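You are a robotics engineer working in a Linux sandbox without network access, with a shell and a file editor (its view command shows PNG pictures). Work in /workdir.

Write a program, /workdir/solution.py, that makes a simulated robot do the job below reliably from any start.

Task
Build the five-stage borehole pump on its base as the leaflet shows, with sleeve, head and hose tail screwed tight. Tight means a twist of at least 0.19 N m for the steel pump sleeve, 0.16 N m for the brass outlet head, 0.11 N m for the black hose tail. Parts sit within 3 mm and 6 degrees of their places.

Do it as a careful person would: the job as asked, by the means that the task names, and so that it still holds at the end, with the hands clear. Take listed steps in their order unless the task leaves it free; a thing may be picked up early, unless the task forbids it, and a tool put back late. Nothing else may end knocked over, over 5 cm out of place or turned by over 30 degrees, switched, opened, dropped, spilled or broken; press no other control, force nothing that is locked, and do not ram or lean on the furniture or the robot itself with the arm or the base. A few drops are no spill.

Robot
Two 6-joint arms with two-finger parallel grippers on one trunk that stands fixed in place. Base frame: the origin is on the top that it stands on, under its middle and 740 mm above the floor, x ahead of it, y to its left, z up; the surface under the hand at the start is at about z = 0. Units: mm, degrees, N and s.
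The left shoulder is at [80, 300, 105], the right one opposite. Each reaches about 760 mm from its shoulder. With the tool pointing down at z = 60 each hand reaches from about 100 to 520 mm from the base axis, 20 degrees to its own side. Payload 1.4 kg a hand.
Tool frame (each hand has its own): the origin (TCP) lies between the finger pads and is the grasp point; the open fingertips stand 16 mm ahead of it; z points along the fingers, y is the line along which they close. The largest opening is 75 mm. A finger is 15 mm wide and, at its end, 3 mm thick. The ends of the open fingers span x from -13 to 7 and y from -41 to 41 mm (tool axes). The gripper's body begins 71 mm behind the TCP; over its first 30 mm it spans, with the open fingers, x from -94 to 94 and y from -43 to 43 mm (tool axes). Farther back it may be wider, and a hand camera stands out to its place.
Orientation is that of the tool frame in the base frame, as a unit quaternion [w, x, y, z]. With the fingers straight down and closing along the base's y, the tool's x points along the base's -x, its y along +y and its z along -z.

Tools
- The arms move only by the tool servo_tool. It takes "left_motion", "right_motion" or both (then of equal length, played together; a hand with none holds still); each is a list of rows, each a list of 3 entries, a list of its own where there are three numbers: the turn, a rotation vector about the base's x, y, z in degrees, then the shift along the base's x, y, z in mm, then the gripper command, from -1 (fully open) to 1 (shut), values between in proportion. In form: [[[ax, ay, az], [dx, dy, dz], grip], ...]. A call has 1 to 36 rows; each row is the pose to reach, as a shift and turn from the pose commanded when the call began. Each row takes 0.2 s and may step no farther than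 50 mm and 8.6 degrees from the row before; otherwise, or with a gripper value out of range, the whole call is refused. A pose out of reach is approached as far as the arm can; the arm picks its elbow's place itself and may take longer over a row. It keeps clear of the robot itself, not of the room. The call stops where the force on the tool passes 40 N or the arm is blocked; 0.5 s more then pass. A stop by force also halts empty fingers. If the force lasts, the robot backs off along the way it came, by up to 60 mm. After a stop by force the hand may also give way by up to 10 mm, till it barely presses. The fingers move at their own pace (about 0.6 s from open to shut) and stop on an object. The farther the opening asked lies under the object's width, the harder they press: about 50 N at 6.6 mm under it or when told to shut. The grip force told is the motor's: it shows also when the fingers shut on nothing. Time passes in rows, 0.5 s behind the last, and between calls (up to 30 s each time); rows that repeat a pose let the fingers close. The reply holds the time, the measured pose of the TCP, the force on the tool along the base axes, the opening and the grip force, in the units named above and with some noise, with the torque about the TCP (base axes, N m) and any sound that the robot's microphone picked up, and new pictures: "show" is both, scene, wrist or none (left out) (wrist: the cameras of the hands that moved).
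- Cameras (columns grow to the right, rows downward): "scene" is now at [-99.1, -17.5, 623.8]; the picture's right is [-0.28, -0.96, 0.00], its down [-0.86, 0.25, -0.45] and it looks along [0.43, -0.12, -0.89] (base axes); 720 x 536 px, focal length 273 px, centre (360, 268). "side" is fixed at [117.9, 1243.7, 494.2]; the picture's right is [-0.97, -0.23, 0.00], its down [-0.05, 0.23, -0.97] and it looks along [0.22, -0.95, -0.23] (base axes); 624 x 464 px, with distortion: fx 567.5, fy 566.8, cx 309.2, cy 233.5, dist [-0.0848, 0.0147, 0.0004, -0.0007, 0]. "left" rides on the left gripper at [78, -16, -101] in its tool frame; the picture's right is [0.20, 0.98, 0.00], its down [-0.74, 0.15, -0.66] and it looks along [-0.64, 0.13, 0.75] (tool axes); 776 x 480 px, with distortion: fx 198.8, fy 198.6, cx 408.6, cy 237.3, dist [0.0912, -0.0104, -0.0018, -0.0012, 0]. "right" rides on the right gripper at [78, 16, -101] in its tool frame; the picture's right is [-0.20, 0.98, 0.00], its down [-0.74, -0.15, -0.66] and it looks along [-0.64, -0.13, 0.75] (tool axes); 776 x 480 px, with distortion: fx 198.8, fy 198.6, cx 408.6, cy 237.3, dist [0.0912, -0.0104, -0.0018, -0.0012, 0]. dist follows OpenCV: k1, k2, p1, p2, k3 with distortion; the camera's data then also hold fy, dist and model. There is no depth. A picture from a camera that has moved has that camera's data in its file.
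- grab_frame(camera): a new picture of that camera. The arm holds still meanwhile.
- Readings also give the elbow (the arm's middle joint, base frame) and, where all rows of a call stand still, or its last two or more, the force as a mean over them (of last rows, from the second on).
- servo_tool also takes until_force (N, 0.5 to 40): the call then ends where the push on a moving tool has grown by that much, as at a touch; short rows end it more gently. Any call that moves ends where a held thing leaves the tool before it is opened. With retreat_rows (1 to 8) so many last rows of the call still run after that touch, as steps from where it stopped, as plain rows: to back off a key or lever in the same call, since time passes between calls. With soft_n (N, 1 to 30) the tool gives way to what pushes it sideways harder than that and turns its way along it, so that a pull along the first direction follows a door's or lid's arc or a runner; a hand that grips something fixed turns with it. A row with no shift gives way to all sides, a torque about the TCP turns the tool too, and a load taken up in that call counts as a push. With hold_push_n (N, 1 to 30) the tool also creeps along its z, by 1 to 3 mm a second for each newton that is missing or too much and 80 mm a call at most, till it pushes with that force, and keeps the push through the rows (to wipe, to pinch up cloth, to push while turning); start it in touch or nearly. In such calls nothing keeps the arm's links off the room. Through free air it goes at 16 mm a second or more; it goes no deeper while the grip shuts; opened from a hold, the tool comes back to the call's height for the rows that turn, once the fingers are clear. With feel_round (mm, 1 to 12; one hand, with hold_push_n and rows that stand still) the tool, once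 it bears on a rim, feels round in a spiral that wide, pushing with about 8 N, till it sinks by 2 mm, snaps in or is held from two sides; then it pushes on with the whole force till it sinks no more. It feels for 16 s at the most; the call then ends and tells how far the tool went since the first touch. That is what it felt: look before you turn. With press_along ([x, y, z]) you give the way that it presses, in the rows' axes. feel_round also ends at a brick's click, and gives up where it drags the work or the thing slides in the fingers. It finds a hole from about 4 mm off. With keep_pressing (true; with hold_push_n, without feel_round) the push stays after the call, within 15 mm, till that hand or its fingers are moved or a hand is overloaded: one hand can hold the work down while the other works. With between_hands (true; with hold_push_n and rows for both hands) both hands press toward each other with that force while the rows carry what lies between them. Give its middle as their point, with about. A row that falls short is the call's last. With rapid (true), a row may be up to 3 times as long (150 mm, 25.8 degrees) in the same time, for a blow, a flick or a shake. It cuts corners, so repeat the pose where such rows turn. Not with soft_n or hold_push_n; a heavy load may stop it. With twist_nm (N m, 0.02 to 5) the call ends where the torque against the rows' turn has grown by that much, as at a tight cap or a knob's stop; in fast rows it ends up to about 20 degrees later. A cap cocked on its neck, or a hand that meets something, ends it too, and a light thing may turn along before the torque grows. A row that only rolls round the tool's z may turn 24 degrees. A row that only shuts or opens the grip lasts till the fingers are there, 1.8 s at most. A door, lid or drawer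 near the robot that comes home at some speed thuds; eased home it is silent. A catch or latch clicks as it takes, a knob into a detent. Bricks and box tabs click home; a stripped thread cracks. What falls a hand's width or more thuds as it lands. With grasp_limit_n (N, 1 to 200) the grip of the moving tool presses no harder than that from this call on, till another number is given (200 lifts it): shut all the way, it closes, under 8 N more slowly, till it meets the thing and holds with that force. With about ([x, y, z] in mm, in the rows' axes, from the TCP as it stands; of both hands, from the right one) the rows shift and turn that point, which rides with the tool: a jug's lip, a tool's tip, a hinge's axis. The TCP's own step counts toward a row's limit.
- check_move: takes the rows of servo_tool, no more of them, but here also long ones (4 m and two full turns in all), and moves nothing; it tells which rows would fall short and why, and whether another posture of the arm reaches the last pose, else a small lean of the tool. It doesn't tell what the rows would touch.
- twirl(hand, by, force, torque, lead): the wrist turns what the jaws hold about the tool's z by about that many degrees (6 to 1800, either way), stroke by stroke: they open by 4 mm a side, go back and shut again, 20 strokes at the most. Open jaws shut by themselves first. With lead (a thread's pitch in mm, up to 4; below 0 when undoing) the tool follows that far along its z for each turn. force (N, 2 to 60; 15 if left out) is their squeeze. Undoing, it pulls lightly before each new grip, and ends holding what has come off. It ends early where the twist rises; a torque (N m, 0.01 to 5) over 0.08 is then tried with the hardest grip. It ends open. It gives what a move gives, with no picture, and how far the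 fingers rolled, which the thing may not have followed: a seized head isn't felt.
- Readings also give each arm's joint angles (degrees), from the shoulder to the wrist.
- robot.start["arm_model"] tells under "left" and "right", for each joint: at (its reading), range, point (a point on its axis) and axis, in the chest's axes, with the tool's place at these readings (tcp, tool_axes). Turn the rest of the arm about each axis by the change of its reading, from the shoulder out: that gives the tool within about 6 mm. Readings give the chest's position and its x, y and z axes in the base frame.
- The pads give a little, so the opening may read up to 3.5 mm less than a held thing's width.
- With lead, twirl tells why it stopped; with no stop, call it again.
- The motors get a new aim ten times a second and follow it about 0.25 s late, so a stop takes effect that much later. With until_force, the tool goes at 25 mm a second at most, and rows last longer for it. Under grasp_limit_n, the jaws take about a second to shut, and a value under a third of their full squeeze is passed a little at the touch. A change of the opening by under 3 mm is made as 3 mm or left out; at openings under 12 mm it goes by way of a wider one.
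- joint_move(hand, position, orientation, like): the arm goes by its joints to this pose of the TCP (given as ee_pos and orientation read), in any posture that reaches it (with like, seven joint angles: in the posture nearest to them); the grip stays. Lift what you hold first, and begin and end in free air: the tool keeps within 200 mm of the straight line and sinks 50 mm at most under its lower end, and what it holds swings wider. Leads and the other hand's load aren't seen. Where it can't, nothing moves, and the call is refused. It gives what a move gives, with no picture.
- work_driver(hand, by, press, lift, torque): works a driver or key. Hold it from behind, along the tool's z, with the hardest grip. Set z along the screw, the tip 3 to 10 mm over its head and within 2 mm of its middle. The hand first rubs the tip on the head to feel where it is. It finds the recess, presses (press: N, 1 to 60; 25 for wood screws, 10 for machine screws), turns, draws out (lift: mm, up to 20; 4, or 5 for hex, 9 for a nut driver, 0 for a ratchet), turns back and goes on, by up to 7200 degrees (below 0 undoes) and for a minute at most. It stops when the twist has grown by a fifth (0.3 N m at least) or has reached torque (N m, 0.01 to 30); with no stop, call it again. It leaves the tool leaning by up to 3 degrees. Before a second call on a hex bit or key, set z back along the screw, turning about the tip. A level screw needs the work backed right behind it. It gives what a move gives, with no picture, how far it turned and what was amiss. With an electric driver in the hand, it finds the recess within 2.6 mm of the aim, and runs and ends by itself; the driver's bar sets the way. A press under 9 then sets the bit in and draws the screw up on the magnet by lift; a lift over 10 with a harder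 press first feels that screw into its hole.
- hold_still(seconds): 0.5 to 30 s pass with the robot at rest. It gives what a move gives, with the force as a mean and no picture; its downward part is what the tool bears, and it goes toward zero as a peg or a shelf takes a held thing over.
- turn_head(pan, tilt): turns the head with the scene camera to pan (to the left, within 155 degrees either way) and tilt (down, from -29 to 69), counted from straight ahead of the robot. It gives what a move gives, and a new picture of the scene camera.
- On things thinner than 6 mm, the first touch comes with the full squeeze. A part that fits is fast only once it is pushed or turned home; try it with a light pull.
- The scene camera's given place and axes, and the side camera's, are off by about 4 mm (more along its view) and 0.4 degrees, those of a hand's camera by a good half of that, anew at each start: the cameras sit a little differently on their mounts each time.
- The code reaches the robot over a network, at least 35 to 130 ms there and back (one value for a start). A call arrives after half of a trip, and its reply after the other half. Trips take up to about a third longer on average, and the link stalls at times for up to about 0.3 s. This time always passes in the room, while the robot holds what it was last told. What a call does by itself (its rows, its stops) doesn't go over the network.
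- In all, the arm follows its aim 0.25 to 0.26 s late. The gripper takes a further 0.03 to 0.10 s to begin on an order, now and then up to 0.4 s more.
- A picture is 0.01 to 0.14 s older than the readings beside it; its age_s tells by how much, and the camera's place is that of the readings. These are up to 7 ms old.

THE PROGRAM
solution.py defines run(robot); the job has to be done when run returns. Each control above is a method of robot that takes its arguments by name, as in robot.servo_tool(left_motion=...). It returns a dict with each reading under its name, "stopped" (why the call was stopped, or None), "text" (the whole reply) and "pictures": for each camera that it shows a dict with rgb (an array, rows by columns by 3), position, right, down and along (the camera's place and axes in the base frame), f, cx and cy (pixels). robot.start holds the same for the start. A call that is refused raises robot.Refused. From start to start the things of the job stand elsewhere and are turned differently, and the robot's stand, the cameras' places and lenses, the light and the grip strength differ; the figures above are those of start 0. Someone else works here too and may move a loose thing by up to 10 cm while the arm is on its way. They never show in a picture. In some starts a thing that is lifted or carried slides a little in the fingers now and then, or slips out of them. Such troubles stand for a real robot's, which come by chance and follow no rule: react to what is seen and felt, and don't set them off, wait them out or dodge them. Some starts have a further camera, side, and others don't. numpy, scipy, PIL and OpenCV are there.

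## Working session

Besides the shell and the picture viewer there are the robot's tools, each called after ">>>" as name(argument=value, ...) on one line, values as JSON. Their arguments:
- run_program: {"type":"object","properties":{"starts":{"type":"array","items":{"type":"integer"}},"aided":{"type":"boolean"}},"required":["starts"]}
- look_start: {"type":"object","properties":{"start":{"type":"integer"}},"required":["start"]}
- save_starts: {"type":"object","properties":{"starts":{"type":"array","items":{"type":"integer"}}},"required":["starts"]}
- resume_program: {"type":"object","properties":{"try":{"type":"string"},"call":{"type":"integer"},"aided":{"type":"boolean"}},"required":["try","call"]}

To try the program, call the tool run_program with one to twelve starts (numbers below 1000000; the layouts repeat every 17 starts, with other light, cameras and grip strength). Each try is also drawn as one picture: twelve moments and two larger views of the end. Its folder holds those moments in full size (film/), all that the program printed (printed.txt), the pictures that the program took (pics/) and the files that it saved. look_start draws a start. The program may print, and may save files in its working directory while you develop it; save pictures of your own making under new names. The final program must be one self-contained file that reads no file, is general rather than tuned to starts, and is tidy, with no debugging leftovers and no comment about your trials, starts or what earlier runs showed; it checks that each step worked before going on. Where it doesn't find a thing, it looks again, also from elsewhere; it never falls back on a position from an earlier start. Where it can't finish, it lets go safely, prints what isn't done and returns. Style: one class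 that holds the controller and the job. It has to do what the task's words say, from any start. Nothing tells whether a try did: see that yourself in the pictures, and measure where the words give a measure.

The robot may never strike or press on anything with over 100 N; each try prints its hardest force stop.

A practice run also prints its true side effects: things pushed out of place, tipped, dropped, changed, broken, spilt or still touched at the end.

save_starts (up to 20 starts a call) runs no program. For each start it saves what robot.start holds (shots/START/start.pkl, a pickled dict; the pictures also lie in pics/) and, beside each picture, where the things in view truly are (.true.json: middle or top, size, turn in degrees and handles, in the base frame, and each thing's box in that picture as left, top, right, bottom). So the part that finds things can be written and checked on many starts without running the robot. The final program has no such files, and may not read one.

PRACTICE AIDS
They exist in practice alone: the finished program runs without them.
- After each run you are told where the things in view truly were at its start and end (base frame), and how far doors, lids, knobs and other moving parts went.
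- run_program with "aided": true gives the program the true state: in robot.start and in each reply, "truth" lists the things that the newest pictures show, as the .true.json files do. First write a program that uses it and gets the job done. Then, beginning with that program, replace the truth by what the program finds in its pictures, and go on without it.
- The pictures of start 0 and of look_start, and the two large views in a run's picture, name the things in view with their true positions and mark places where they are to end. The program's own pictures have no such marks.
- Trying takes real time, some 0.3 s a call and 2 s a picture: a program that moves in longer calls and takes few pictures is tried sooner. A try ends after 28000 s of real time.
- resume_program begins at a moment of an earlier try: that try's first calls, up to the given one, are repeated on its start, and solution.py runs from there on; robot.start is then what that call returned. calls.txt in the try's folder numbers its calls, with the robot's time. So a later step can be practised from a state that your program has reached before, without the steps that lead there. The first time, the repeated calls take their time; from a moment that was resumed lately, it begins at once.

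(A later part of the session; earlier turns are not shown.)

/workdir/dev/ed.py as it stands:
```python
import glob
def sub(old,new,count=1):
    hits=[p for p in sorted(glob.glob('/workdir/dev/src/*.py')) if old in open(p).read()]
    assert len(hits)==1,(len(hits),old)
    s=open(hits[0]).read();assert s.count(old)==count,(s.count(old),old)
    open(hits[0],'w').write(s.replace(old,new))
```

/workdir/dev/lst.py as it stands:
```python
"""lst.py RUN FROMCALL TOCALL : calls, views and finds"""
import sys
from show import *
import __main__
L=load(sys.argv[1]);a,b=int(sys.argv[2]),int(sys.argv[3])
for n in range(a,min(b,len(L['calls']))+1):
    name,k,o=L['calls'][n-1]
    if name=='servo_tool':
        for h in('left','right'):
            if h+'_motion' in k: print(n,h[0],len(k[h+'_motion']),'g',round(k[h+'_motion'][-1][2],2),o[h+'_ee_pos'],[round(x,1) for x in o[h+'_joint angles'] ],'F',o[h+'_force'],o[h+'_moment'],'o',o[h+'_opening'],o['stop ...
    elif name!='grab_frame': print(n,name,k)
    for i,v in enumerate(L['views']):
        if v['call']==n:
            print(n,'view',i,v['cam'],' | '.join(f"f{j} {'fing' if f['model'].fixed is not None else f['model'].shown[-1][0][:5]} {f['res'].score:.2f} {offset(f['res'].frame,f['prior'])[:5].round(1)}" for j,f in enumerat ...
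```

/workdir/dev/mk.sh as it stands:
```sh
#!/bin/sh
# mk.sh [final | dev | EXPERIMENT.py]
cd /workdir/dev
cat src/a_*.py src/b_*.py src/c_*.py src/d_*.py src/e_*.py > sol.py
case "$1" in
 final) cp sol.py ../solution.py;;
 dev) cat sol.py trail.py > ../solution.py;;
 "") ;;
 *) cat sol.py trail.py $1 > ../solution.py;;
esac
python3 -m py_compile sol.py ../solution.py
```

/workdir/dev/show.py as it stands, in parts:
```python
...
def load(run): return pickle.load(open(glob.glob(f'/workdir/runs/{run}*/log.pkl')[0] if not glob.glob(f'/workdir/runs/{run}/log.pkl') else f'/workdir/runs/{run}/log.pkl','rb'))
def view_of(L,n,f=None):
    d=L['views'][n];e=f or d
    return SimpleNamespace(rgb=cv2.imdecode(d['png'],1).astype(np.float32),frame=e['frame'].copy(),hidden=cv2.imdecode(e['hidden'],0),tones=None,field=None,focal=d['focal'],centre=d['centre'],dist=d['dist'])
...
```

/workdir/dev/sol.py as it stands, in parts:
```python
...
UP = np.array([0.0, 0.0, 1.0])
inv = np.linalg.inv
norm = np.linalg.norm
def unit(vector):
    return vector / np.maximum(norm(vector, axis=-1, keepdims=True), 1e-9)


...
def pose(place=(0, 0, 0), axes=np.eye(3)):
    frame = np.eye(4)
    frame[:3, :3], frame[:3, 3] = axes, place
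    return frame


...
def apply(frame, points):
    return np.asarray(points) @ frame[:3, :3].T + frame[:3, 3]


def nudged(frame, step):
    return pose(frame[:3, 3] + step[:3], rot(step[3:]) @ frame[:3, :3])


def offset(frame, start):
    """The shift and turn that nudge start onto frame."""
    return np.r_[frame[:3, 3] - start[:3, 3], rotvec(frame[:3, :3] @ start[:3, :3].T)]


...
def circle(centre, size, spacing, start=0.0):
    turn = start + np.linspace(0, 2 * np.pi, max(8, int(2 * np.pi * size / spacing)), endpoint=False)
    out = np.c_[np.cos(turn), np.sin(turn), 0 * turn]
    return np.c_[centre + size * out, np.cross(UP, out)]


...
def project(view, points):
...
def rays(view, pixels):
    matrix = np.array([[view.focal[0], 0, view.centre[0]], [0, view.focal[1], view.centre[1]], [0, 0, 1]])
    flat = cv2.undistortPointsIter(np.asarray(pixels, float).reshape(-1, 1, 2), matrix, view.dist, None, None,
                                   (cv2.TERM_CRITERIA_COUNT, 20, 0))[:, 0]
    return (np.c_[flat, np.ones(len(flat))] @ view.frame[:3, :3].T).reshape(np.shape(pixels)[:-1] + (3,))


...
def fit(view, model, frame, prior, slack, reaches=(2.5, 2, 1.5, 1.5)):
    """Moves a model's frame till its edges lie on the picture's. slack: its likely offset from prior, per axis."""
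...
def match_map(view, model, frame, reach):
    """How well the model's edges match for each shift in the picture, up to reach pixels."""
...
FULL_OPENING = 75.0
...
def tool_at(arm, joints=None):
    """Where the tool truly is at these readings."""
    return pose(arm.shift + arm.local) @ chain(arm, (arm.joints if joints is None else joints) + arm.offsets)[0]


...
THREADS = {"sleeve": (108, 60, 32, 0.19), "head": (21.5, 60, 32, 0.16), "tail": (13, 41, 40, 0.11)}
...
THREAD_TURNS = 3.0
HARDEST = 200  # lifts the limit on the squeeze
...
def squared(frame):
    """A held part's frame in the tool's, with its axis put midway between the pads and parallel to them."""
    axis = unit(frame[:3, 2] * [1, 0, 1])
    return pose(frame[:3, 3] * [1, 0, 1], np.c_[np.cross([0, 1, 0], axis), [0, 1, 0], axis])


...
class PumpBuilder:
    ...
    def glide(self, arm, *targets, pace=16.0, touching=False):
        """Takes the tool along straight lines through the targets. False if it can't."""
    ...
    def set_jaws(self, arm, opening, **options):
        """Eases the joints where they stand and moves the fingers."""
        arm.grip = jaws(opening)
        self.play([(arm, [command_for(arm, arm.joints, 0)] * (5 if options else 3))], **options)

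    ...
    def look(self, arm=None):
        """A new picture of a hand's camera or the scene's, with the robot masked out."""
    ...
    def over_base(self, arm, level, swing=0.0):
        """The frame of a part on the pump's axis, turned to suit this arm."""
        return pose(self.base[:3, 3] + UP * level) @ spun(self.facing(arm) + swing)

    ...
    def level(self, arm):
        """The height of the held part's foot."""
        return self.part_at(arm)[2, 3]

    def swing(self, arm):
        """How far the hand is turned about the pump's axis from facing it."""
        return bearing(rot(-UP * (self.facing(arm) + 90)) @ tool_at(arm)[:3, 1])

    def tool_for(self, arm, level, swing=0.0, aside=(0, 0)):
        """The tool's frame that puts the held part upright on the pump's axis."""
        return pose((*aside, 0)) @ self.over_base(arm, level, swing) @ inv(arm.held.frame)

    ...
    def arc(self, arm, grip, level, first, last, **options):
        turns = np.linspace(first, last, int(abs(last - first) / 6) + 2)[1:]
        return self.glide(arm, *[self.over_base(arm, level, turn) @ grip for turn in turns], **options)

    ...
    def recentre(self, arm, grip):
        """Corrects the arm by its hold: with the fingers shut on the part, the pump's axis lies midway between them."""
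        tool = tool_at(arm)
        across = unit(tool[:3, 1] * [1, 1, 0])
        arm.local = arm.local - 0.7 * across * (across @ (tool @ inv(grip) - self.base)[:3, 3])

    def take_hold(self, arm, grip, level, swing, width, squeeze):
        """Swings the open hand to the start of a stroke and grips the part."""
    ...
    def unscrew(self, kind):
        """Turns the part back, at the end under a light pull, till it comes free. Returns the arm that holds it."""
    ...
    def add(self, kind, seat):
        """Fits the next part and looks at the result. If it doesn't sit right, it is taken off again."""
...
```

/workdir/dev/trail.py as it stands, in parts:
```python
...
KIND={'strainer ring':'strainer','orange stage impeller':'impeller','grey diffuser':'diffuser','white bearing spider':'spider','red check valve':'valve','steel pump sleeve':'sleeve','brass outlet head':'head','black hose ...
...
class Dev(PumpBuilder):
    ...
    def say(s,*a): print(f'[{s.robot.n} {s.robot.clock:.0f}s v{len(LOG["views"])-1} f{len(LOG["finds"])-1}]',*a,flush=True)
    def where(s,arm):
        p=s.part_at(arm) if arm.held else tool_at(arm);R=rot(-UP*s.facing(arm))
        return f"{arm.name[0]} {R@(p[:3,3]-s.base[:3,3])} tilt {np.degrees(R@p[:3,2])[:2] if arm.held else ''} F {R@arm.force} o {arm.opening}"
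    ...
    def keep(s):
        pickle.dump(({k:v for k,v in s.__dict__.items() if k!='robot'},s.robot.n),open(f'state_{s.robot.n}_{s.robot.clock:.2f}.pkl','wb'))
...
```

View /workdir/pics/a.png

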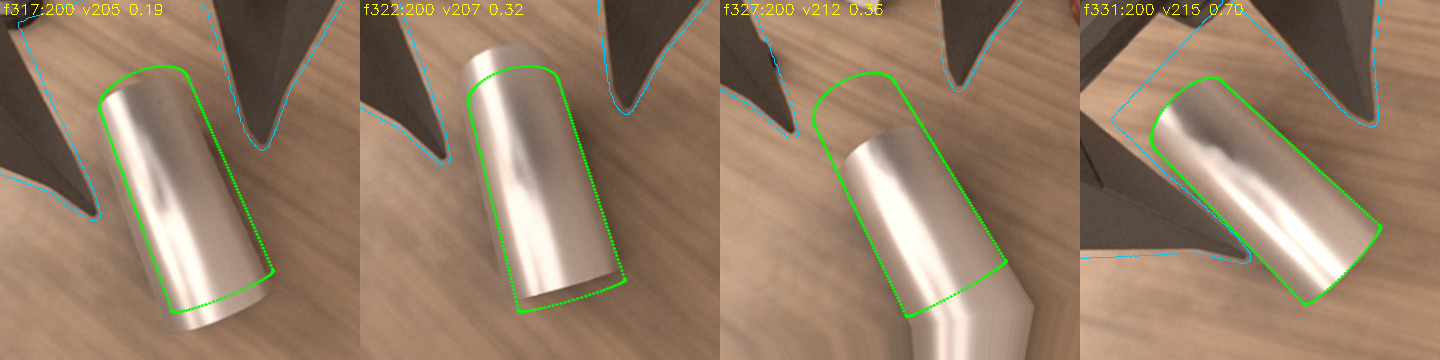

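```bash
cd /workdir/dev; cp -r src old/src_3; cat > t63.py <<'E'
"""locate benchmark: perturbed priors; old find vs sol.find"""
from show import *
import sol,sys,time,importlib.util
src=''.join(open(f'old/src_3/{n}').read() for n in('a_geometry.py','b_vision.py'));old={};exec(src,old)
kinds=sys.argv[1].split(',');reps=int(sys.argv[2]);res={}
for run in sorted(glob.glob('../runs/030_start*')):
    L=load(run.split('/')[-1]);done=set();cnt={}
    for n,f in enumerate(L['finds']):
        k=getattr(f['model'],'shown',[[None]])[0][0]
        if k not in kinds or f['slack'][0]!=10 or f['view'] in done or f['res'].frame[2,3]>70: continue
        cnt[k]=cnt.get(k,0)+1
        if cnt[k]>(4 if k=='sleeve' else 1): continue
        done.add(f['view']);v=view_of(L,f['view'],f);rng=np.random.default_rng(n);out=[]
        for r in range(reps):
            p=nudged(f['prior'],np.r_[rng.normal(size=2)*5,0,0,0,rng.normal()*2*(k=='sleeve')])
            row=[]
            for fn in(old['find'],sol.find):
                t=time.process_time();x=fn(v,f['model'],p,f['slack'],f['turns']);row.append((x,time.process_time()-t))
            out.append(row)
        best=max([x for row in out for x,_ in row]+[f['res']],key=lambda x:x.score)
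        ok=np.array([[norm((x.frame-best.frame)[:2,3])<3 for x,_ in row] for row in out]);T=np.array([[t for _,t in row] for row in out])
        res.setdefault(k,[]).append(np.r_[ok.mean(0),T.mean(0)])
        if ok.min()==0: print(run[-3:],n,k,round(best.score,2),ok.mean(0),flush=True)
for k in res: print(k,len(res[k]),np.mean(res[k],0).round(3))
E
python3 - <<'E'
from ed import sub
sub('''    trials = []
    for turn in turns:
        for depth in np.arange(-depths, depths + 1) * 0.025:
            trial = pose(sight * depth) @ nudged(prior, np.r_[0, 0, 0, turn])
            _, score, _, place = cv2.minMaxLoc(match_map(view, model, trial, reach))
            spot = apply(trial, anchor)
            ray = unit(rays(view, project(view, spot) + place - reach))
            length = (spot - eye)[2] / ray[2] if slack[2] < 1 else norm(spot - eye)
            trials.append((score, pose(eye + ray * length - spot) @ trial))
    trials.sort(key=lambda trial: -trial[0])

    def merit(found):
        return found.score - 0.004 * np.sum((offset(found.frame, prior) / slack) ** 2)

    best = max((fit(view, model, frame, prior, slack) for _, frame in trials[:3] + [(0, prior)]), key=merit)
''','''    trials = []
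    for turn, depth in product(turns, np.arange(-depths, depths + 1) * 0.025):
        trial = pose(sight * depth) @ nudged(prior, np.r_[0, 0, 0, turn])
        spot = apply(trial, anchor)
        for score, place in peaks(match_map(view, model, trial, reach), 3):
            ray = unit(rays(view, project(view, spot) + place - reach))
            length = (spot - eye)[2] / ray[2] if slack[2] < 1 else norm(spot - eye)
            trials.append((score, place, pose(eye + ray * length - spot) @ trial))
    trials.sort(key=lambda trial: -trial[0])
    starts = trials[:3]
    for trial in trials:
        if len(starts) < 7 and all(norm(trial[1] - place) > 5 for _, place, _ in starts):
            starts.append(trial)

    def merit(found):
        return found.score - 0.004 * np.sum((offset(found.frame, prior) / slack) ** 2)

    best = max((fit(view, model, frame, prior, slack) for *_, frame in starts + [(prior,)]), key=merit)
''')
sub('''def find(view, model, prior,''','''def peaks(scores, count):
    """The highest scores of a map that lie a few pixels apart, each with its place."""
    for _ in range(count):
        _, score, _, place = cv2.minMaxLoc(scores)
        yield score, np.array(place)
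        cv2.circle(scores, place, 5, -1, -1)


def find(view, model, prior,''')
E
sh mk.sh; (OMP_NUM_THREADS=1 python3 t63.py sleeve 4 > m1.txt &) ; OMP_NUM_THREADS=1 timeout 560 python3 t63.py head,tail,diffuser,valve,strainer,spider,impeller 2; cat m1.txt
```

```text
346 37 impeller 0.19 [0.  0.5]
353 233 spider 0.1 [0.5 0.5]
strainer 12 [1.   1.   0.31 0.31]
impeller 12 [0.92 0.96 0.25 0.24]
diffuser 12 [1.   1.   0.3  0.31]
spider 12 [0.96 0.96 0.25 0.24]
head 12 [1.   1.   0.34 0.36]
valve 11 [1.   1.   0.2  0.18]
tail 11 [1.   1.   0.28 0.29]
346 377 sleeve 0.65 [0.75 1.  ]
348 257 sleeve 0.6 [0.75 1.  ]
348 317 sleeve 0.58 [0.75 1.  ]
348 322 sleeve 0.65 [0.25 1.  ]
348 327 sleeve 0.36 [0. 0.]
```

```bash
cd /workdir/dev; cat m1.txt | tail -2; grep -v -E "stroke|undo" ../runs/030_start355/out.txt | sed -n '/REVERSED/,/tighten/p' | cut -c1-170; python3 lst.py 030_start355 733 754 | cut -c1-170; echo;  grep -v -E "stroke|undo" ../runs/030_start351/out.txt | sed -n '/===== 9 /,/===== 10/p' | cut -c1-170; python3 lst.py 030_start351 318 345 | cut -c1-170
```

```text
348 327 sleeve 0.36 [0. 0.]
353 281 sleeve 0.64 [0.75 1.  ]
[634 1381s v196 f287] ===== 13 head  REVERSED
[698 1573s v197 f288]   unscrewed r [-3.3 -1.7 72.7] tilt [ 1.9 -0.2] F [-0.6  3.1 -6. ] o 59.7
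[704 1588s v197 f288]   draw_off True r [ -2.9   0.6 187.6] tilt [ 1.2 -0.8] F [-1.4  0.3 -4.6] o 59.7
[710 1621s v198 f289]  SET DOWN sleeve [370. 110.  30.] t90 b-19 s2.00
[710 1621s v198 f289] ===== 11 spider DOUBT 
[713 1632s v199 f291]   INSPECT [-0.7 -0.6  0.5 -0.4 -0.4] 3.0 
[713 1632s v199 f291] ===== 12 sleeve  
[715 1640s v200 f291]  pick l h100 c49 sleeve [372. 109.  30.] t90 b160 s1.65
[739 1703s v210 f307]   enter True calls 7 rim 177.3 l [ -0.7   2.3 166.9] tilt [0.1 0. ] F [ 1.6 -0.1 -2.2] o 59.3
[753 1733s v210 f307]   LOWER FAILED 65.5 l [  1.8   1.2 104.9] tilt [-1.8  0.1] F [ 5.5  0.6 -1.5] o 59.3
[753 1733s v210 f307] TROUBLE it doesn't slide home
[759 1745s v210 f307]   draw_off True l [  1.9   3.6 187.1] tilt [0.1 0. ] F [-0.1  0.3 -3.7] o 59.3
[765 1765s v211 f308]  SET DOWN sleeve [340. -30.  30.] t90 b-80 s2.00
[766 1770s v211 f308] ===== 12 sleeve  
[767 1770s v212 f308]  pick r h70 c38 sleeve [346. -26.  30.] t90 b100 s1.54
[793 1838s v224 f328]   enter True calls 10 rim 177.3 r [ -1.6  -0.2 165. ] tilt [0.3 0.1] F [ 0.6  0.5 -2. ] o 59.7
[801 1850s v226 f332]   inspect [ 0.1 -0.5  0.6  0.7 -0.1] 3.0 
[801 1850s v226 f332] ===== 13 tighten  
733 l 4 g 1.0 [384.2, -212.5, 218.0] [56.2, 25.3, 0.0, 102.1, -42.0, 83.5, -5.1] F [0.0, -0.2, -1.7] [0.06, 0.06, 0.04] o 59.3 
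734 view 207 left f300 sleev 0.64 [-0.1  0.1 -0.7 -0.  -0.7] | f301 spide 0.51 [-1.5 -1.2 -1.  -0.4  0.6]
735 view 208 right f302 sleev 0.79 [ 1.8  2.1 -0.1  0.4 -0.3] | f303 spide 0.55 [ 1.8  1.7 -0.6 -0.3  0.5]
736 l 3 g 1.0 [384.8, -211.3, 215.8] [56.3, 25.2, 0.0, 102.4, -41.6, 83.9, -4.9] F [0.4, -0.5, -4.6] [-0.02, 0.03, 0.02] o 59.3 
737 view 209 left f304 sleev 0.63 [-0.1  0.1 -0.1 -0.  -0.2] | f305 spide 0.62 [-0.   1.3  0.6 -0.8  0.4]
738 view 210 right f306 sleev 0.80 [ 0.2  0.4 -1.7  0.6 -0.2] | f307 spide 0.54 [ 1.8  1.7 -1.3 -0.5  0.2]
739 l 7 g 1.0 [385.2, -209.7, 209.8] [56.2, 25.9, 0.0, 104.0, -45.2, 84.0, -4.9] F [0.7, -1.4, -2.2] [-0.04, 0.02, -0.05] o 59.3 
740 l 7 g 1.0 [383.7, -211.0, 181.8] [56.4, 28.7, 0.0, 106.4, -49.9, 84.2, -4.9] F [0.2, 0.2, -2.9] [0.05, 0.04, -0.01] o 59.3 
741 l 7 g 1.0 [384.2, -210.2, 159.2] [56.3, 31.8, 0.0, 108.7, -56.4, 84.1, -4.9] F [2.0, -3.3, -2.0] [0.05, 0.02, 0.02] o 59.3 
742 l 7 g 1.0 [383.8, -211.7, 149.1] [56.5, 34.6, 0.0, 109.6, -62.3, 84.2, -4.9] F [3.7, -3.1, 0.1] [0.25, 0.11, -0.01] o 59.3 
743 l 7 g 1.0 [385.1, -211.8, 148.6] [56.4, 35.7, 0.0, 109.8, -65.1, 84.3, -4.9] F [2.9, -4.7, 1.1] [0.24, 0.16, -0.02] o 59.3 
744 l 12 g 1.0 [386.0, -208.6, 150.6] [53.1, 33.4, 0.0, 107.9, -56.8, 73.6, -2.5] F [1.2, -2.5, -4.5] [-0.12, -0.12, 0.04] o 59.3 
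745 l 4 g 1.0 [385.6, -209.4, 147.7] [53.1, 34.7, 0.0, 108.5, -60.6, 73.6, -2.6] F [1.8, -4.2, -1.4] [0.07, 0.11, -0.02] o 59.3 
746 l 10 g 1.0 [383.4, -210.8, 151.2] [56.5, 32.8, 0.0, 109.0, -57.3, 84.2, -5.2] F [1.8, -3.2, -3.9] [-0.05, -0.04, 0.02] o 59.3 
747 l 4 g 1.0 [384.6, -211.0, 148.7] [56.4, 34.1, 0.0, 109.5, -60.6, 84.2, -5.1] F [2.1, -2.7, -0.5] [0.09, 0.04, 0.0] o 59.3 
748 l 12 g 1.0 [385.9, -208.5, 150.9] [53.0, 33.5, 0.0, 108.0, -57.3, 73.3, -2.6] F [0.8, -3.6, -4.6] [-0.08, -0.05, 0.08] o 59.3 
749 l 4 g 1.0 [386.0, -209.2, 148.1] [53.0, 34.7, 0.0, 108.4, -60.4, 73.2, -2.6] F [2.9, -5.0, -1.3] [0.04, 0.05, -0.02] o 59.3 
750 l 11 g 1.0 [383.0, -210.4, 149.8] [56.4, 32.9, 0.0, 109.3, -57.9, 84.0, -4.8] F [3.1, -7.3, -4.1] [-0.09, 0.01, -0.05] o 59.3 
751 l 4 g 1.0 [384.6, -210.5, 147.8] [56.3, 33.9, 0.0, 109.5, -60.1, 84.2, -5.0] F [3.7, -6.4, -1.5] [0.12, 0.09, -0.02] o 59.3 
752 l 11 g 1.0 [385.7, -208.6, 149.9] [53.3, 33.5, 0.0, 108.3, -57.5, 74.4, -2.8] F [1.1, -2.6, -4.4] [-0.01, -0.07, 0.03] o 59.3 
753 l 4 g 1.0 [385.4, -209.7, 147.1] [53.4, 34.9, 0.0, 108.7, -61.0, 74.3, -2.9] F [3.4, -4.4, -1.5] [0.09, 0.06, 0.05] o 59.3 
754 r 5 g -1.0 [273.7, -375.2, 209.8] [-29.3, -34.5, 0.0, 116.0, 58.8, 71.3, -20.5] F [0.0, 0.4, -1.2] [-0.03, 0.0, 0.02] o 74.5 

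[305 664s v107 f153] ===== 9 impeller  
[308 675s v108 f153]  pick l h40 c33 impeller [593. 293.   9.] t0 b0 s1.52
[329 720s v115 f164]   enter True calls 4 rim 177.3 l [ -1.   -0.6 165.6] tilt [-0.5  0.1] F [ 2.3 -0.1 -0.1] o 15.5
[344 751s v115 f164]   LOWER FAILED 146.4 l [ -0.8  -1.9 154. ] tilt [-1.7  0.6] F [ 0.6 -0.1  2.9] o 15.5
[344 751s v115 f164] TROUBLE it doesn't slide home
[349 762s v115 f164]   draw_off True l [ -0.6   0.3 191.5] tilt [0.3 0.3] F [-1.9  1.2 -1. ] o 15.5
[355 776s v116 f165]  SET DOWN impeller [190. -40.   9.] t0 b0 s2.00
[356 780s v116 f165] ===== 9 impeller  
[357 780s v117 f165]  pick r h40 c21 impeller [194. -46.   9.] t0 b0 s1.78
[375 820s v124 f176]   enter True calls 4 rim 177.3 r [ -0.5   1.  163.9] tilt [ 0.3 -0.1] F [ 0.7 -0.1  1.7] o 15.5
[383 832s v126 f180]   inspect [-0.8 -0.9  0.2  0.2 -0.8] 3.0 
[383 832s v126 f180] ===== 10 diffuser  
318 l 4 g 1.0 [586.9, 290.0, 61.0] [6.7, 41.1, 0.0, 67.2, 43.6, 116.9, 37.7] F [-0.7, 0.8, -2.0] [0.0, -0.03, 0.03] o 15.5 
319 view 110 left f155 impel 0.69 [-0.9  0.1  0.1 -0.1 -2.1]
320 l 21 g 1.0 [372.5, -14.3, 224.6] [44.5, 17.3, 0.0, 66.4, 59.8, 87.7, -2.1] F [0.9, 0.1, -0.1] [0.01, -0.01, -0.01] o 15.5 
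321 r 9 g -1.0 [313.3, -188.4, 241.4] [30.4, -34.0, 0.0, 116.5, 43.3, 104.1, 11.4] F [-0.6, -1.2, 1.4] [-0.02, 0.02, -0.01] o 74.9 
322 view 111 left f156 impel 0.73 [-0.2  0.1  0.8  0.   0.1]
323 l 4 g 1.0 [371.9, -11.7, 211.2] [44.4, 16.0, 0.0, 71.1, 56.7, 87.9, -2.1] F [1.5, -2.0, 1.1] [-0.01, 0.03, 0.01] o 15.5 
324 view 112 left f157 impel 0.72 [ 0.   0.1 -0.   0.1 -0.1] | f158 diffu 0.52 [ 1.5  1.4  1.8 -0.2  0.3]
325 view 113 right f159 impel 0.67 [ 1.3  0.2 -1.4  2.1  0.3] | f160 diffu 0.62 [ 3.9  2.4 -0.3 -0.4  0.1]
326 l 6 g 1.0 [372.2, -10.0, 205.5] [44.1, 14.1, 0.0, 75.5, 53.0, 87.6, -2.3] F [1.8, -0.5, 1.4] [0.01, 0.04, 0.05] o 15.5 
327 view 114 left f161 impel 0.73 [ 0.4  0.1 -0.3  0.  -1.4] | f162 diffu 0.50 [ 0.6  0.5  0.  -0.2  0.4]
328 view 115 right f163 impel 0.67 [ 1.8  1.5  1.   1.9 -0.2] | f164 diffu 0.60 [ 3.4  2.2  0.1 -0.2  0.1]
329 l 9 g 1.0 [372.5, -10.5, 188.7] [44.1, 12.9, 0.0, 81.1, 48.1, 87.5, -2.6] F [1.5, -1.7, -0.1] [-0.02, 0.04, 0.0] o 15.5 
330 l 3 g 1.0 [372.1, -11.9, 185.2] [44.2, 12.2, 0.0, 83.1, 46.0, 87.4, -2.5] F [-2.9, 2.3, 7.2] [0.07, 0.07, -0.05] o 15.5 
331 l 9 g 1.0 [370.5, -12.4, 184.6] [46.3, 12.2, 0.0, 83.2, 46.2, 95.0, 7.7] F [-1.7, 1.4, 5.0] [0.01, 0.01, -0.09] o 15.5 
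332 l 9 g 1.0 [370.4, -12.9, 184.6] [48.4, 14.0, 0.0, 80.3, 49.5, 103.2, 18.2] F [-3.7, 3.3, 2.2] [-0.05, 0.03, -0.04] o 15.5 
333 l 9 g 1.0 [370.1, -13.2, 178.4] [50.4, 17.4, 0.0, 76.4, 54.6, 110.9, 29.4] F [-1.8, 1.4, 0.3] [-0.02, 0.01, 0.0] o 15.5 
334 l 4 g 1.0 [371.2, -11.8, 176.5] [50.2, 16.2, 0.0, 78.9, 52.2, 110.9, 29.2] F [-2.2, -0.4, 7.6] [0.26, 0.07, 0.19] o 15.5 
335 l 11 g 1.0 [371.9, -12.0, 177.9] [48.9, 15.9, 0.0, 78.8, 51.5, 105.8, 21.9] F [-0.3, -2.3, -1.0] [0.15, -0.01, 0.31] o 15.5 
336 l 4 g 1.0 [371.4, -12.4, 176.7] [49.0, 14.0, 0.0, 82.3, 48.0, 105.9, 21.3] F [-0.8, -2.3, 3.9] [0.24, 0.02, 0.15] o 15.5 
337 l 11 g 1.0 [371.7, -11.8, 177.3] [47.6, 14.1, 0.0, 81.6, 48.3, 100.7, 15.2] F [-1.7, -1.3, -5.0] [0.04, -0.05, 0.4] o 15.7 
338 l 4 g 1.0 [371.1, -12.0, 176.5] [47.6, 12.6, 0.0, 84.4, 45.5, 100.5, 14.6] F [-0.1, -1.8, 3.2] [0.18, 0.01, 0.37] o 15.7 
339 l 11 g 1.0 [371.8, -11.1, 177.1] [45.7, 13.2, 0.0, 83.0, 46.7, 93.9, 7.0] F [-3.4, -0.2, -1.2] [0.13, -0.03, 0.36] o 15.8 
340 l 4 g 1.0 [371.7, -10.9, 176.7] [45.7, 11.4, 0.0, 86.1, 43.4, 93.8, 6.4] F [-0.8, -1.6, 4.2] [0.19, 0.01, 0.25] o 15.8 
341 l 11 g 1.0 [372.1, -11.1, 177.3] [44.1, 12.7, 0.0, 83.8, 45.7, 87.7, -0.9] F [-2.3, -0.5, -3.1] [0.04, -0.05, 0.29] o 15.7 
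342 l 4 g 1.0 [372.3, -10.6, 176.9] [44.2, 11.1, 0.0, 86.7, 42.8, 87.8, -1.2] F [-1.2, -1.2, 4.5] [0.13, 0.14, 0.07] o 15.7 
343 l 11 g 1.0 [372.3, -10.9, 177.5] [42.8, 13.5, 0.0, 82.6, 47.0, 82.6, -7.5] F [-1.9, -0.3, -2.4] [0.06, -0.06, 0.4] o 15.7 
344 l 4 g 1.0 [371.9, -10.8, 177.1] [42.8, 11.5, 0.0, 86.0, 43.5, 82.2, -8.0] F [0.4, -0.5, 2.9] [0.08, 0.09, 0.25] o 15.5 
345 r 5 g -1.0 [313.3, -187.4, 237.6] [30.5, -33.9, 0.0, 117.1, 43.0, 104.0, 11.6] F [0.1, -0.2, -0.2] [0.02, 0.01, 0.02] o 74.9 
```

```bash
cd /workdir/dev; cat > x21.py <<'E'
def peek(d,arm,tag=''):
    d.look();T=[t for t in d.robot.truth if norm(np.array(t['centre'][:2])-d.base[:2,3])<40]
    g=lambda k:sorted([t for t in T if KIND.get(t['name'])==k],key=lambda t:t['centre'][2])
    d.say(tag,d.where(arm),*[f"{k[:3]} {t['centre']} {t['foot_top_z']} t{t['tilt']}" for k in('sleeve','spider','diffuser') for t in g(k)[-1:]])
def experiment(d):
    arm=next((a for a in d.arms if a.held),None)
    if arm is None:
        arm=d.unscrew('sleeve');d.built.pop();d.reversed=False;peek(d,arm,'free')
        while d.level(arm)<140:
            before,part=d.level(arm),d.over_base(arm,d.level(arm),0.6*d.swing(arm))
            d.glide(arm,pose(UP*min(25,148-before))@part@inv(arm.held.frame),pace=6,touching=True);peek(d,arm)
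        d.keep()
    while d.level(arm)<190:
        d.glide(arm,d.tool_for(arm,d.level(arm)+5,0.6*d.swing(arm)),pace=6,touching=True);peek(d,arm)
E
sh mk.sh x21.py; ls ../runs/030_start346/ | grep state | tail -12; grep -n "^63[5-7]" ../runs/030_start346/calls.txt | cut -c1-150
```

```text
state_393_847.10.pkl
state_421_914.20.pkl
state_446_979.20.pkl
state_475_1049.20.pkl
state_586_1275.20.pkl
state_636_1368.90.pkl
state_64_130.20.pkl
state_716_1611.80.pkl
state_721_1626.50.pkl
state_820_1917.10.pkl
state_921_2186.20.pkl
state_97_215.70.pkl
635:635 1367.1 s servo_tool
636:636 1368.9 s servo_tool
637:637 1372.2 s servo_tool
```

>>> resume_program(try="030_start346", call=636, aided=true)

```text
start 346: the program ran to its end; ended at 1674 s after 95 calls; force stops 0; side effects: none; picture: runs/031_start346/film.png
truly, at the start (base frame, mm): strainer ring middle [505.0, 234.0, 15.0], turned 92.0 degrees; orange stage impeller middle [425.0, 181.0, 9.0], turned 169.0 degrees; grey diffuser middle [142.0, -190.0, 10.0], turned 176.0 degrees; orange stage impeller middle [392.0, 275.0, 9.0], turned 174.0 degrees; grey diffuser middle [372.0, -285.0, 10.0], turned -152.0 degrees; orange stage impeller middle [519.0, -144.0, 9.0], turned 62.0 degrees; grey diffuser middle [247.0, -90.0, 10.0], turned -58.0 degrees; orange stage impeller middle [500.0, 8.0, 9.0], turned -127.0 degrees; grey diffuser middle [332.0, -486.0, 10.0], turned 158.0 degrees; orange stage impeller middle [322.0, 332.0, 9.0], turned 52.0 degrees; grey diffuser middle [207.0, -272.0, 10.0], turned 5.0 degrees; white bearing spider middle [128.0, -40.0, 6.0], turned 113.0 degrees; red check valve middle [325.0, -375.0, 13.0], turned -155.0 degrees; steel pump sleeve middle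 [163.0, 170.0, 30.0], turned -122.0 degrees; brass outlet head middle [345.0, -176.0, 19.0], turned -147.0 degrees; black hose tail middle [457.0, -229.0, 23.0], turned 8.0 degrees
truly, at the end (base frame, mm): strainer ring middle [371.0, -70.0, 47.0], turned 46.0 degrees; orange stage impeller middle [370.0, -70.0, 157.0], turned 156.0 degrees; grey diffuser middle [370.0, -69.0, 157.0], turned -45.0 degrees; orange stage impeller middle [370.0, -70.0, 119.0], turned 156.0 degrees; grey diffuser middle [370.0, -70.0, 119.0], turned -38.0 degrees; orange stage impeller middle [370.0, -70.0, 100.0], turned 94.0 degrees; grey diffuser middle [370.0, -70.0, 100.0], turned -14.0 degrees; orange stage impeller middle [370.0, -70.0, 81.0], turned -150.0 degrees; grey diffuser middle [370.0, -70.0, 81.0], turned -68.0 degrees; orange stage impeller middle [370.0, -70.0, 138.0], turned 36.0 degrees; grey diffuser middle [370.0, -70.0, 138.0], turned 93.0 degrees; white bearing spider middle [370.0, -69.0, 173.0], turned -141.0 degrees; red check valve middle [325.0, -375.0, 13.0], turned -155.0 degrees; steel pump sleeve middle [370.0, -70.0, 130.0], turned 149.0 degrees; brass outlet head middle [433.0, -339.0, 19.0], turned 154.0 degrees; black hose tail middle [457.0, -229.0, 23.0], turned 8.0 degrees
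```

```bash
cd /workdir/dev; cat ../runs/031_start346/out.txt | cut -c1-260
```

```text
resumed /workdir/runs/030_start346/state_636_1368.90.pkl 1368.9
[643 1383s v0 f0]    undo hold [-0.3 -0.3 59.4] 59.4
[648 1399s v0 f0]    undo hold [ 0.4  0.4 59.6] 59.6
[653 1416s v0 f0]    undo hold [ 0.2 -0.3 60.6] 59.4
[658 1432s v0 f0]    undo hold [-0.7  0.4 62.8] 59.6
[663 1449s v0 f0]    undo hold [-0.6  0.2 63.8] 59.5
[668 1465s v0 f0]    undo hold [ 1.2 -0.3 62.8] 59.4
[673 1481s v0 f0]    undo hold [-0.5  0.1 62.7] 59.6
[678 1498s v0 f0]    undo hold [ 0.1 -0.3 62.4] 59.4
[683 1514s v0 f0]    undo hold [ 0.6  0.1 63.9] 59.5
[688 1530s v0 f0]    undo hold [ 0.2 -0.3 64.2] 59.5
[693 1547s v0 f0]    undo hold [-0.1  0.2 64.9] 59.5
[698 1563s v0 f0]    undo hold [ 0.3  0.1 65.6] 59.5
[703 1580s v0 f0]    undo hold [ 1.8 -0.4 65.9] 59.5
   STOPPED 704 stopped in row 36 (right hand): the held thing left the tool; the commanded pose is now the measured one
[704 1588s v0 f0] GLIDE FAILED arc
[709 1599s v0 f0]    undo hold [-0.6  0.2 64.3] 59.6
[714 1615s v0 f0]    undo hold [ 0.3 -0.  66.2] 59.5
[719 1632s v0 f0]    undo hold [-1.1 -0.3 64. ] 59.8
   STOPPED 720 stopped in row 33 (right hand): the held thing left the tool; the commanded pose is now the measured one
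[720 1639s v0 f0] GLIDE FAILED arc
[724 1648s v0 f0]    undo hold [-0.4  0.2 65.9] 59.4
[729 1665s v0 f0]    undo hold [-0.1  0.2 66.4] 59.6
Traceback (most recent call last):
  File "solution.py", line 1892, in run
    try: experiment(d) if 'experiment' in globals() else d.build()
         ~~~~~~~~~~^^^
  File "solution.py", line 1935, in experiment
    arm=d.unscrew('sleeve');d.built.pop();d.reversed=False;peek(d,arm,'free')
  File "solution.py", line 1899, in g
    r=f(s,*a,**k)
  File "solution.py", line 1704, in unscrew
    raise RuntimeError("it doesn't come off")
RuntimeError: it doesn't come off

sim 1674 real 536 cpu 4
```

```bash
cd /workdir/dev; python3 lst.py 031_start346 686 735 | cut -c1-230 | grep -E "g 1.0"; echo; python3 lst.py 030_start346 686 705 | cut -c1-230 | grep -E "g 1.0"; python3 - <<'E'
import pickle
L=pickle.load(open('/workdir/runs/031_start346/log.pkl','rb'))
for i,(n,k,o) in enumerate(L['calls']):
    if o.get('truth') and n=='servo_tool' and k.get('right_motion') and len(k['right_motion'])>20 and k['right_motion'][0][2]>0:
        t=[t for t in o['truth'] if 'sleeve' in t['name']]
        print(i+637,t and (t[0]['centre'],t[0]['yaw'],t[0]['tilt'],t[0]['foot_top_z']))
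E
```

```text
686 r 36 g 1.0 [370.6, -77.1, 180.7] [23.0, 8.8, 0.0, 88.2, 60.4, 48.5, -54.4] F [-4.4, 0.0, -0.6] [0.05, -0.39, -0.04] o 59.5 
690 r 5 g 1.0 [367.8, -72.0, 177.9] [47.6, 6.8, 0.0, 90.8, 57.0, 127.6, 53.0] F [0.7, 0.0, 0.5] [0.09, 0.06, 0.01] o 59.4 
691 r 36 g 1.0 [370.4, -77.6, 182.3] [23.8, 9.9, 0.0, 85.7, 62.9, 50.5, -54.8] F [-3.2, 3.8, -6.7] [-0.37, -0.64, -0.02] o 59.4 
696 r 5 g 1.0 [368.5, -71.8, 178.8] [47.7, 7.1, 0.0, 90.3, 57.3, 127.9, 53.0] F [-0.2, 0.2, 0.0] [-0.14, -0.03, -0.04] o 59.5 
697 r 36 g 1.0 [371.6, -77.5, 188.3] [23.1, 10.4, 0.0, 84.1, 64.0, 49.0, -53.7] F [-1.9, 2.0, -5.6] [0.01, -0.14, -0.04] o 59.4 
703 r 5 g 1.0 [366.4, -71.5, 178.9] [47.8, 6.8, 0.0, 90.4, 57.5, 127.6, 53.2] F [-0.7, -1.0, -0.6] [0.22, -0.15, 0.03] o 59.5 
704 r 36 g 1.0 [370.3, -72.7, 191.9] [23.4, 9.9, 0.0, 84.5, 62.9, 48.1, -52.9] F [-1.0, 4.2, -5.3] [0.04, -0.01, -0.01] o 59.6 
705 r 19 g 1.0 [369.0, -72.3, 214.8] [26.5, 1.1, 0.0, 90.9, 51.2, 59.7, -28.9] F [1.7, 0.6, -2.3] [0.07, -0.01, 0.03] o 59.6 
644 ([370.0, -70.0, 126.0], -129.0, 180, [63.0, 190.0])
649 ([370.0, -70.0, 127.0], -29.0, 180, [63.0, 190.0])
654 ([370.0, -70.0, 127.0], 72.0, 180, [64.0, 191.0])
659 ([370.0, -70.0, 128.0], 172.0, 180, [64.0, 191.0])
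664 ([370.0, -70.0, 128.0], -89.0, 180, [65.0, 192.0])
669 ([370.0, -70.0, 128.0], 12.0, 180, [65.0, 192.0])
674 ([370.0, -70.0, 129.0], 113.0, 180, [65.0, 192.0])
679 ([370.0, -70.0, 129.0], -146.0, 180, [66.0, 193.0])
684 ([370.0, -70.0, 130.0], -45.0, 180, [66.0, 193.0])
689 ([370.0, -70.0, 130.0], 57.0, 180, [67.0, 194.0])
694 ([370.0, -71.0, 135.0], 158.0, 178, [71.0, 200.0])
699 ([370.0, -70.0, 130.0], 161.0, 180, [67.0, 194.0])
704 ([370.0, -70.0, 130.0], 144.0, 180, [67.0, 194.0])
710 ([369.0, -70.0, 134.0], -130.0, 179, [70.0, 198.0])
715 ([369.0, -70.0, 135.0], -33.0, 178, [70.0, 200.0])
720 ([370.0, -70.0, 130.0], -30.0, 180, [67.0, 194.0])
725 ([369.0, -70.0, 134.0], 49.0, 179, [69.0, 198.0])
730 ([370.0, -70.0, 135.0], 149.0, 178, [70.0, 200.0])
```

```bash
cd /workdir/dev; cat lst.py; python3 - <<'E'
import pickle
L=pickle.load(open('/workdir/runs/031_start346/log.pkl','rb'))
for i,(n,k,o) in enumerate(L['calls']):
    if i+637>=688 and n=='servo_tool':
        t=[t for t in o.get('truth') or [] if 'sleeve' in t['name']]
        m=k['right_motion']
        print(i+637,len(m),m[0][2],o['right_ee_pos'],'F',o['right_force'],o['right_moment'],o['right_opening'],t and (t[0]['yaw'],t[0]['tilt'],t[0]['foot_top_z']),o.get('heard') or '',(o['stopped'] or '')[:20])
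E
```

```text
"""lst.py RUN FROMCALL TOCALL : calls, views and finds"""
import sys
from show import *
import __main__
L=load(sys.argv[1]);a,b=int(sys.argv[2]),int(sys.argv[3])
for n in range(a,min(b,len(L['calls']))+1):
    name,k,o=L['calls'][n-1]
    if name=='servo_tool':
        for h in('left','right'):
            if h+'_motion' in k: print(n,h[0],len(k[h+'_motion']),'g',round(k[h+'_motion'][-1][2],2),o[h+'_ee_pos'],[round(x,1) for x in o[h+'_joint angles'] ],'F',o[h+'_force'],o[h+'_moment'],'o',o[h+'_opening'],o['stopped'] or '')
    elif name!='grab_frame': print(n,name,k)
    for i,v in enumerate(L['views']):
        if v['call']==n:
            print(n,'view',i,v['cam'],' | '.join(f"f{j} {'fing' if f['model'].fixed is not None else f['model'].shown[-1][0][:5]} {f['res'].score:.2f} {offset(f['res'].frame,f['prior'])[:5].round(1)}" for j,f in enumerate(L['finds']) if f['view']==i))
688 5 1.0 [367.4, -72.0, 177.6] F [-0.2, -0.1, 0.1] [0.02, -0.03, 0.04] 59.5 (-45.0, 180, [66.0, 193.0])  
689 36 1.0 [370.8, -77.5, 182.1] F [-5.7, 1.7, -7.6] [0.09, -1.09, -0.04] 59.5 (57.0, 180, [67.0, 194.0])  
690 3 -1.0 [372.7, -78.0, 187.7] F [-0.3, -1.1, 0.1] [0.04, -0.01, 0.02] 75.0 []  
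691 20 -1.0 [367.0, -71.5, 178.2] F [-0.2, -2.3, -1.2] [0.01, 0.0, 0.01] 75.0 []  
692 2 -1.0 [367.1, -72.1, 178.3] F [-0.4, -0.3, -0.1] [-0.02, -0.02, 0.02] 75.0 []  
693 5 1.0 [367.3, -71.3, 178.2] F [-0.3, -1.5, 0.2] [0.07, -0.02, 0.04] 59.5 (58.0, 180, [67.0, 194.0])  
694 36 1.0 [371.2, -78.6, 187.2] F [-0.5, 1.4, -5.0] [-0.11, -0.13, -0.09] 59.5 (158.0, 178, [71.0, 200.0])  
695 3 -1.0 [372.3, -77.5, 192.4] F [-1.2, 0.2, 0.9] [0.03, 0.0, 0.03] 74.5 (158.0, 180, [67.0, 194.0])  
696 20 -1.0 [365.7, -71.7, 179.0] F [0.0, -0.8, -1.6] [0.05, 0.02, 0.01] 74.5 (158.0, 180, [67.0, 194.0])  
697 2 -1.0 [366.1, -72.8, 178.9] F [0.0, 0.2, -0.8] [-0.01, 0.0, -0.02] 74.5 (158.0, 180, [67.0, 194.0])  
698 5 1.0 [366.5, -71.4, 179.0] F [-0.7, 0.2, 0.0] [0.1, -0.06, 0.03] 59.5 (158.0, 180, [67.0, 194.0])  
699 36 1.0 [370.8, -74.2, 187.0] F [-2.0, 4.8, -6.6] [-0.26, -0.5, -0.65] 59.6 (161.0, 180, [67.0, 194.0])  
700 3 -1.0 [371.1, -76.1, 191.9] F [0.1, -0.3, 0.6] [-0.02, -0.04, 0.02] 74.6 (161.0, 180, [67.0, 194.0])  
701 20 -1.0 [365.8, -70.7, 179.1] F [-1.0, -1.7, -1.3] [0.02, 0.0, 0.06] 74.6 (161.0, 180, [67.0, 194.0])  
702 2 -1.0 [365.9, -71.0, 179.3] F [0.7, 0.1, 0.7] [0.02, 0.02, -0.02] 74.6 (161.0, 180, [67.0, 194.0])  
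703 5 1.0 [366.5, -71.4, 179.2] F [0.4, -1.0, 0.4] [-0.13, 0.06, -0.11] 59.5 (161.0, 180, [67.0, 194.0])  
704 36 1.0 [360.4, -114.3, 183.3] F [0.2, -0.7, -0.2] [-0.02, -0.03, -0.01] 0.0 (144.0, 180, [67.0, 194.0])  stopped in row 36 (r
705 3 -1.0 [360.5, -114.8, 183.2] F [-0.1, 0.1, 0.7] [-0.01, 0.0, -0.03] 75.0 (144.0, 180, [67.0, 194.0])  
706 21 -1.0 [357.3, -69.0, 176.2] F [-0.1, -1.9, -0.9] [0.0, 0.05, 0.01] 75.0 []  
707 2 -1.0 [358.2, -70.5, 177.3] F [-0.6, -0.2, -0.6] [-0.03, 0.0, 0.02] 75.0 []  
708 2 -1.0 [359.1, -67.8, 178.0] F [-0.4, -0.4, -0.1] [-0.03, -0.02, 0.05] 75.0 []  
709 5 1.0 [358.4, -69.1, 177.7] F [0.9, -0.4, 0.7] [-0.14, 0.1, -0.05] 59.6 (131.0, 180, [67.0, 194.0])  
710 36 1.0 [367.4, -83.8, 186.0] F [-0.8, -0.9, -4.6] [-0.06, -0.06, -0.04] 59.6 (-130.0, 179, [70.0, 198.0])  
711 3 -1.0 [366.0, -81.4, 188.9] F [-0.3, 0.4, 0.0] [0.0, 0.02, -0.01] 74.6 (-131.0, 180, [67.0, 194.0])  
712 20 -1.0 [362.0, -69.1, 176.2] F [-0.1, -2.3, -0.2] [0.0, 0.04, 0.02] 74.6 (-133.0, 180, [67.0, 194.0])  
713 2 -1.0 [364.2, -69.9, 179.6] F [0.2, 0.1, -0.9] [0.02, 0.03, 0.03] 74.6 (-133.0, 180, [67.0, 194.0])  
714 5 1.0 [363.6, -70.0, 179.6] F [-0.4, -1.2, -0.8] [0.01, -0.01, 0.01] 59.5 (-133.0, 180, [67.0, 194.0])  
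715 36 1.0 [369.1, -79.3, 187.7] F [-0.7, 0.3, -4.2] [0.03, -0.1, -0.04] 59.5 (-33.0, 178, [70.0, 200.0])  
716 3 -1.0 [368.7, -77.1, 191.5] F [-1.3, -0.2, 0.8] [0.01, 0.02, 0.02] 75.0 (-33.0, 180, [67.0, 194.0])  
717 20 -1.0 [363.3, -68.9, 177.6] F [0.5, -2.1, -0.5] [0.02, 0.04, 0.01] 75.0 (-33.0, 180, [67.0, 194.0])  
718 2 -1.0 [364.4, -70.8, 177.6] F [0.1, 0.6, -0.2] [0.01, 0.01, 0.0] 75.0 (-33.0, 180, [67.0, 194.0])  
719 5 1.0 [363.6, -70.8, 177.4] F [0.7, -0.9, 0.0] [-0.14, -0.02, -0.04] 59.8 (-33.0, 180, [67.0, 194.0])  
720 36 1.0 [355.9, -113.9, 181.3] F [0.0, -0.3, -0.7] [-0.02, -0.02, 0.01] 0.0 (-30.0, 180, [67.0, 194.0])  stopped in row 33 (r
721 3 -1.0 [356.0, -114.4, 181.3] F [1.3, -0.4, 0.0] [0.0, 0.01, 0.01] 75.0 (-30.0, 180, [67.0, 194.0])  
722 20 -1.0 [356.0, -68.7, 176.1] F [0.2, -0.9, -0.1] [0.02, 0.03, 0.03] 75.0 []  
723 2 -1.0 [359.1, -68.6, 179.7] F [-0.3, 0.7, -1.0] [-0.03, 0.0, 0.0] 75.0 []  
724 5 1.0 [357.5, -69.0, 179.3] F [0.5, 0.0, 0.3] [-0.27, 0.11, 0.0] 59.4 (-48.0, 180, [67.0, 194.0])  
725 36 1.0 [367.2, -83.4, 186.7] F [-0.4, -1.2, -4.1] [0.0, -0.08, -0.01] 59.4 (49.0, 179, [69.0, 198.0])  
726 3 -1.0 [366.2, -81.1, 191.0] F [1.1, -0.6, 0.3] [0.02, -0.01, 0.03] 75.0 (50.0, 180, [67.0, 194.0])  
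727 20 -1.0 [362.3, -69.0, 176.4] F [-1.0, -1.2, -1.1] [0.03, 0.01, 0.05] 75.0 []  
728 2 -1.0 [364.0, -70.2, 180.0] F [0.4, 0.2, -1.0] [-0.01, 0.01, -0.01] 75.0 []  
729 5 1.0 [363.5, -69.7, 179.8] F [0.2, -1.3, 1.1] [-0.04, -0.05, 0.03] 59.6 (50.0, 180, [67.0, 194.0])  
730 36 1.0 [369.5, -79.6, 188.3] F [-2.3, 0.5, -4.2] [0.02, -0.1, -0.05] 59.6 (149.0, 178, [70.0, 200.0])  
731 3 -1.0 [368.9, -77.1, 192.8] F [0.4, -0.3, -0.2] [0.0, 0.03, -0.01] 74.6 (149.0, 180, [67.0, 194.0])  
```

```bash
cd /workdir/dev; python3 - <<'E'
from ed import sub
sub('''            pull = 16 * (turns > THREAD_TURNS - 0.6)
            self.take_hold(arm, grip, level, -swing, THREADS[kind][1], HARDEST)
            frame = squared(inv(tool_at(arm)) @ self.over_base(arm, level, self.swing(arm)))
            self.arc(arm, grip, level + pull, -swing, swing, pace=20, touching=True)
            if (tool_at(arm) @ frame)[2, 3] > level + 6:
                arm.held = SimpleNamespace(kind=kind, width=arm.opening, frame=frame)
                return arm
            self.recentre(arm, grip)
            self.set_jaws(arm, FULL_OPENING)
''','''            late = turns > THREAD_TURNS - 0.6
            self.take_hold(arm, grip, level, -swing, THREADS[kind][1], HARDEST)
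            frame = squared(inv(tool_at(arm)) @ self.over_base(arm, level, self.swing(arm)))
            self.arc(arm, grip, level + 18 * late, -swing, swing, pace=20, touching=True)
            if late:
                self.glide(arm, self.over_base(arm, level + 38, 0.6 * swing) @ grip, pace=6, touching=True)
            if (tool_at(arm) @ frame)[2, 3] > level + 16 and arm.opening > THREADS[kind][1] - 5:
                arm.held = SimpleNamespace(kind=kind, width=arm.opening, frame=frame)
                return arm
            self.set_jaws(arm, FULL_OPENING)
''')
E
sh mk.sh x21.py
```

```text
(no output)
```

>>> resume_program(try="030_start346", call=636, aided=true)

```text
start 346: the program ran to its end; ended at 1608 s after 121 calls; force stops 0; side effects: bore sleeve is still touched; picture: runs/032_start346/film.png
truly, at the start (base frame, mm): strainer ring middle [505.0, 234.0, 15.0], turned 92.0 degrees; orange stage impeller middle [425.0, 181.0, 9.0], turned 169.0 degrees; grey diffuser middle [142.0, -190.0, 10.0], turned 176.0 degrees; orange stage impeller middle [392.0, 275.0, 9.0], turned 174.0 degrees; grey diffuser middle [372.0, -285.0, 10.0], turned -152.0 degrees; orange stage impeller middle [519.0, -144.0, 9.0], turned 62.0 degrees; grey diffuser middle [247.0, -90.0, 10.0], turned -58.0 degrees; orange stage impeller middle [500.0, 8.0, 9.0], turned -127.0 degrees; grey diffuser middle [332.0, -486.0, 10.0], turned 158.0 degrees; orange stage impeller middle [322.0, 332.0, 9.0], turned 52.0 degrees; grey diffuser middle [207.0, -272.0, 10.0], turned 5.0 degrees; white bearing spider middle [128.0, -40.0, 6.0], turned 113.0 degrees; red check valve middle [325.0, -375.0, 13.0], turned -155.0 degrees; steel pump sleeve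 middle [163.0, 170.0, 30.0], turned -122.0 degrees; brass outlet head middle [345.0, -176.0, 19.0], turned -147.0 degrees; black hose tail middle [457.0, -229.0, 23.0], turned 8.0 degrees
truly, at the end (base frame, mm): strainer ring middle [371.0, -70.0, 47.0], turned 46.0 degrees; grey diffuser middle [371.0, -70.0, 157.0], turned -114.0 degrees; grey diffuser middle [370.0, -70.0, 119.0], turned -99.0 degrees; grey diffuser middle [369.0, -70.0, 100.0], turned -74.0 degrees; grey diffuser middle [369.0, -70.0, 81.0], turned -128.0 degrees; grey diffuser middle [371.0, -69.0, 138.0], turned 31.0 degrees; white bearing spider middle [371.0, -70.0, 173.0], turned 12.0 degrees; red check valve middle [325.0, -375.0, 13.0], turned -155.0 degrees; steel pump sleeve middle [373.0, -70.0, 259.0], turned 90.0 degrees; brass outlet head middle [433.0, -339.0, 19.0], turned 154.0 degrees; black hose tail middle [457.0, -229.0, 23.0], turned 8.0 degrees; borehole pump leaflet middle [662.0, -70.0, 133.0], turned -89.0 degrees; clear starter cover middle [410.0, 580.0, 40.0], turned -90.0 degrees
```

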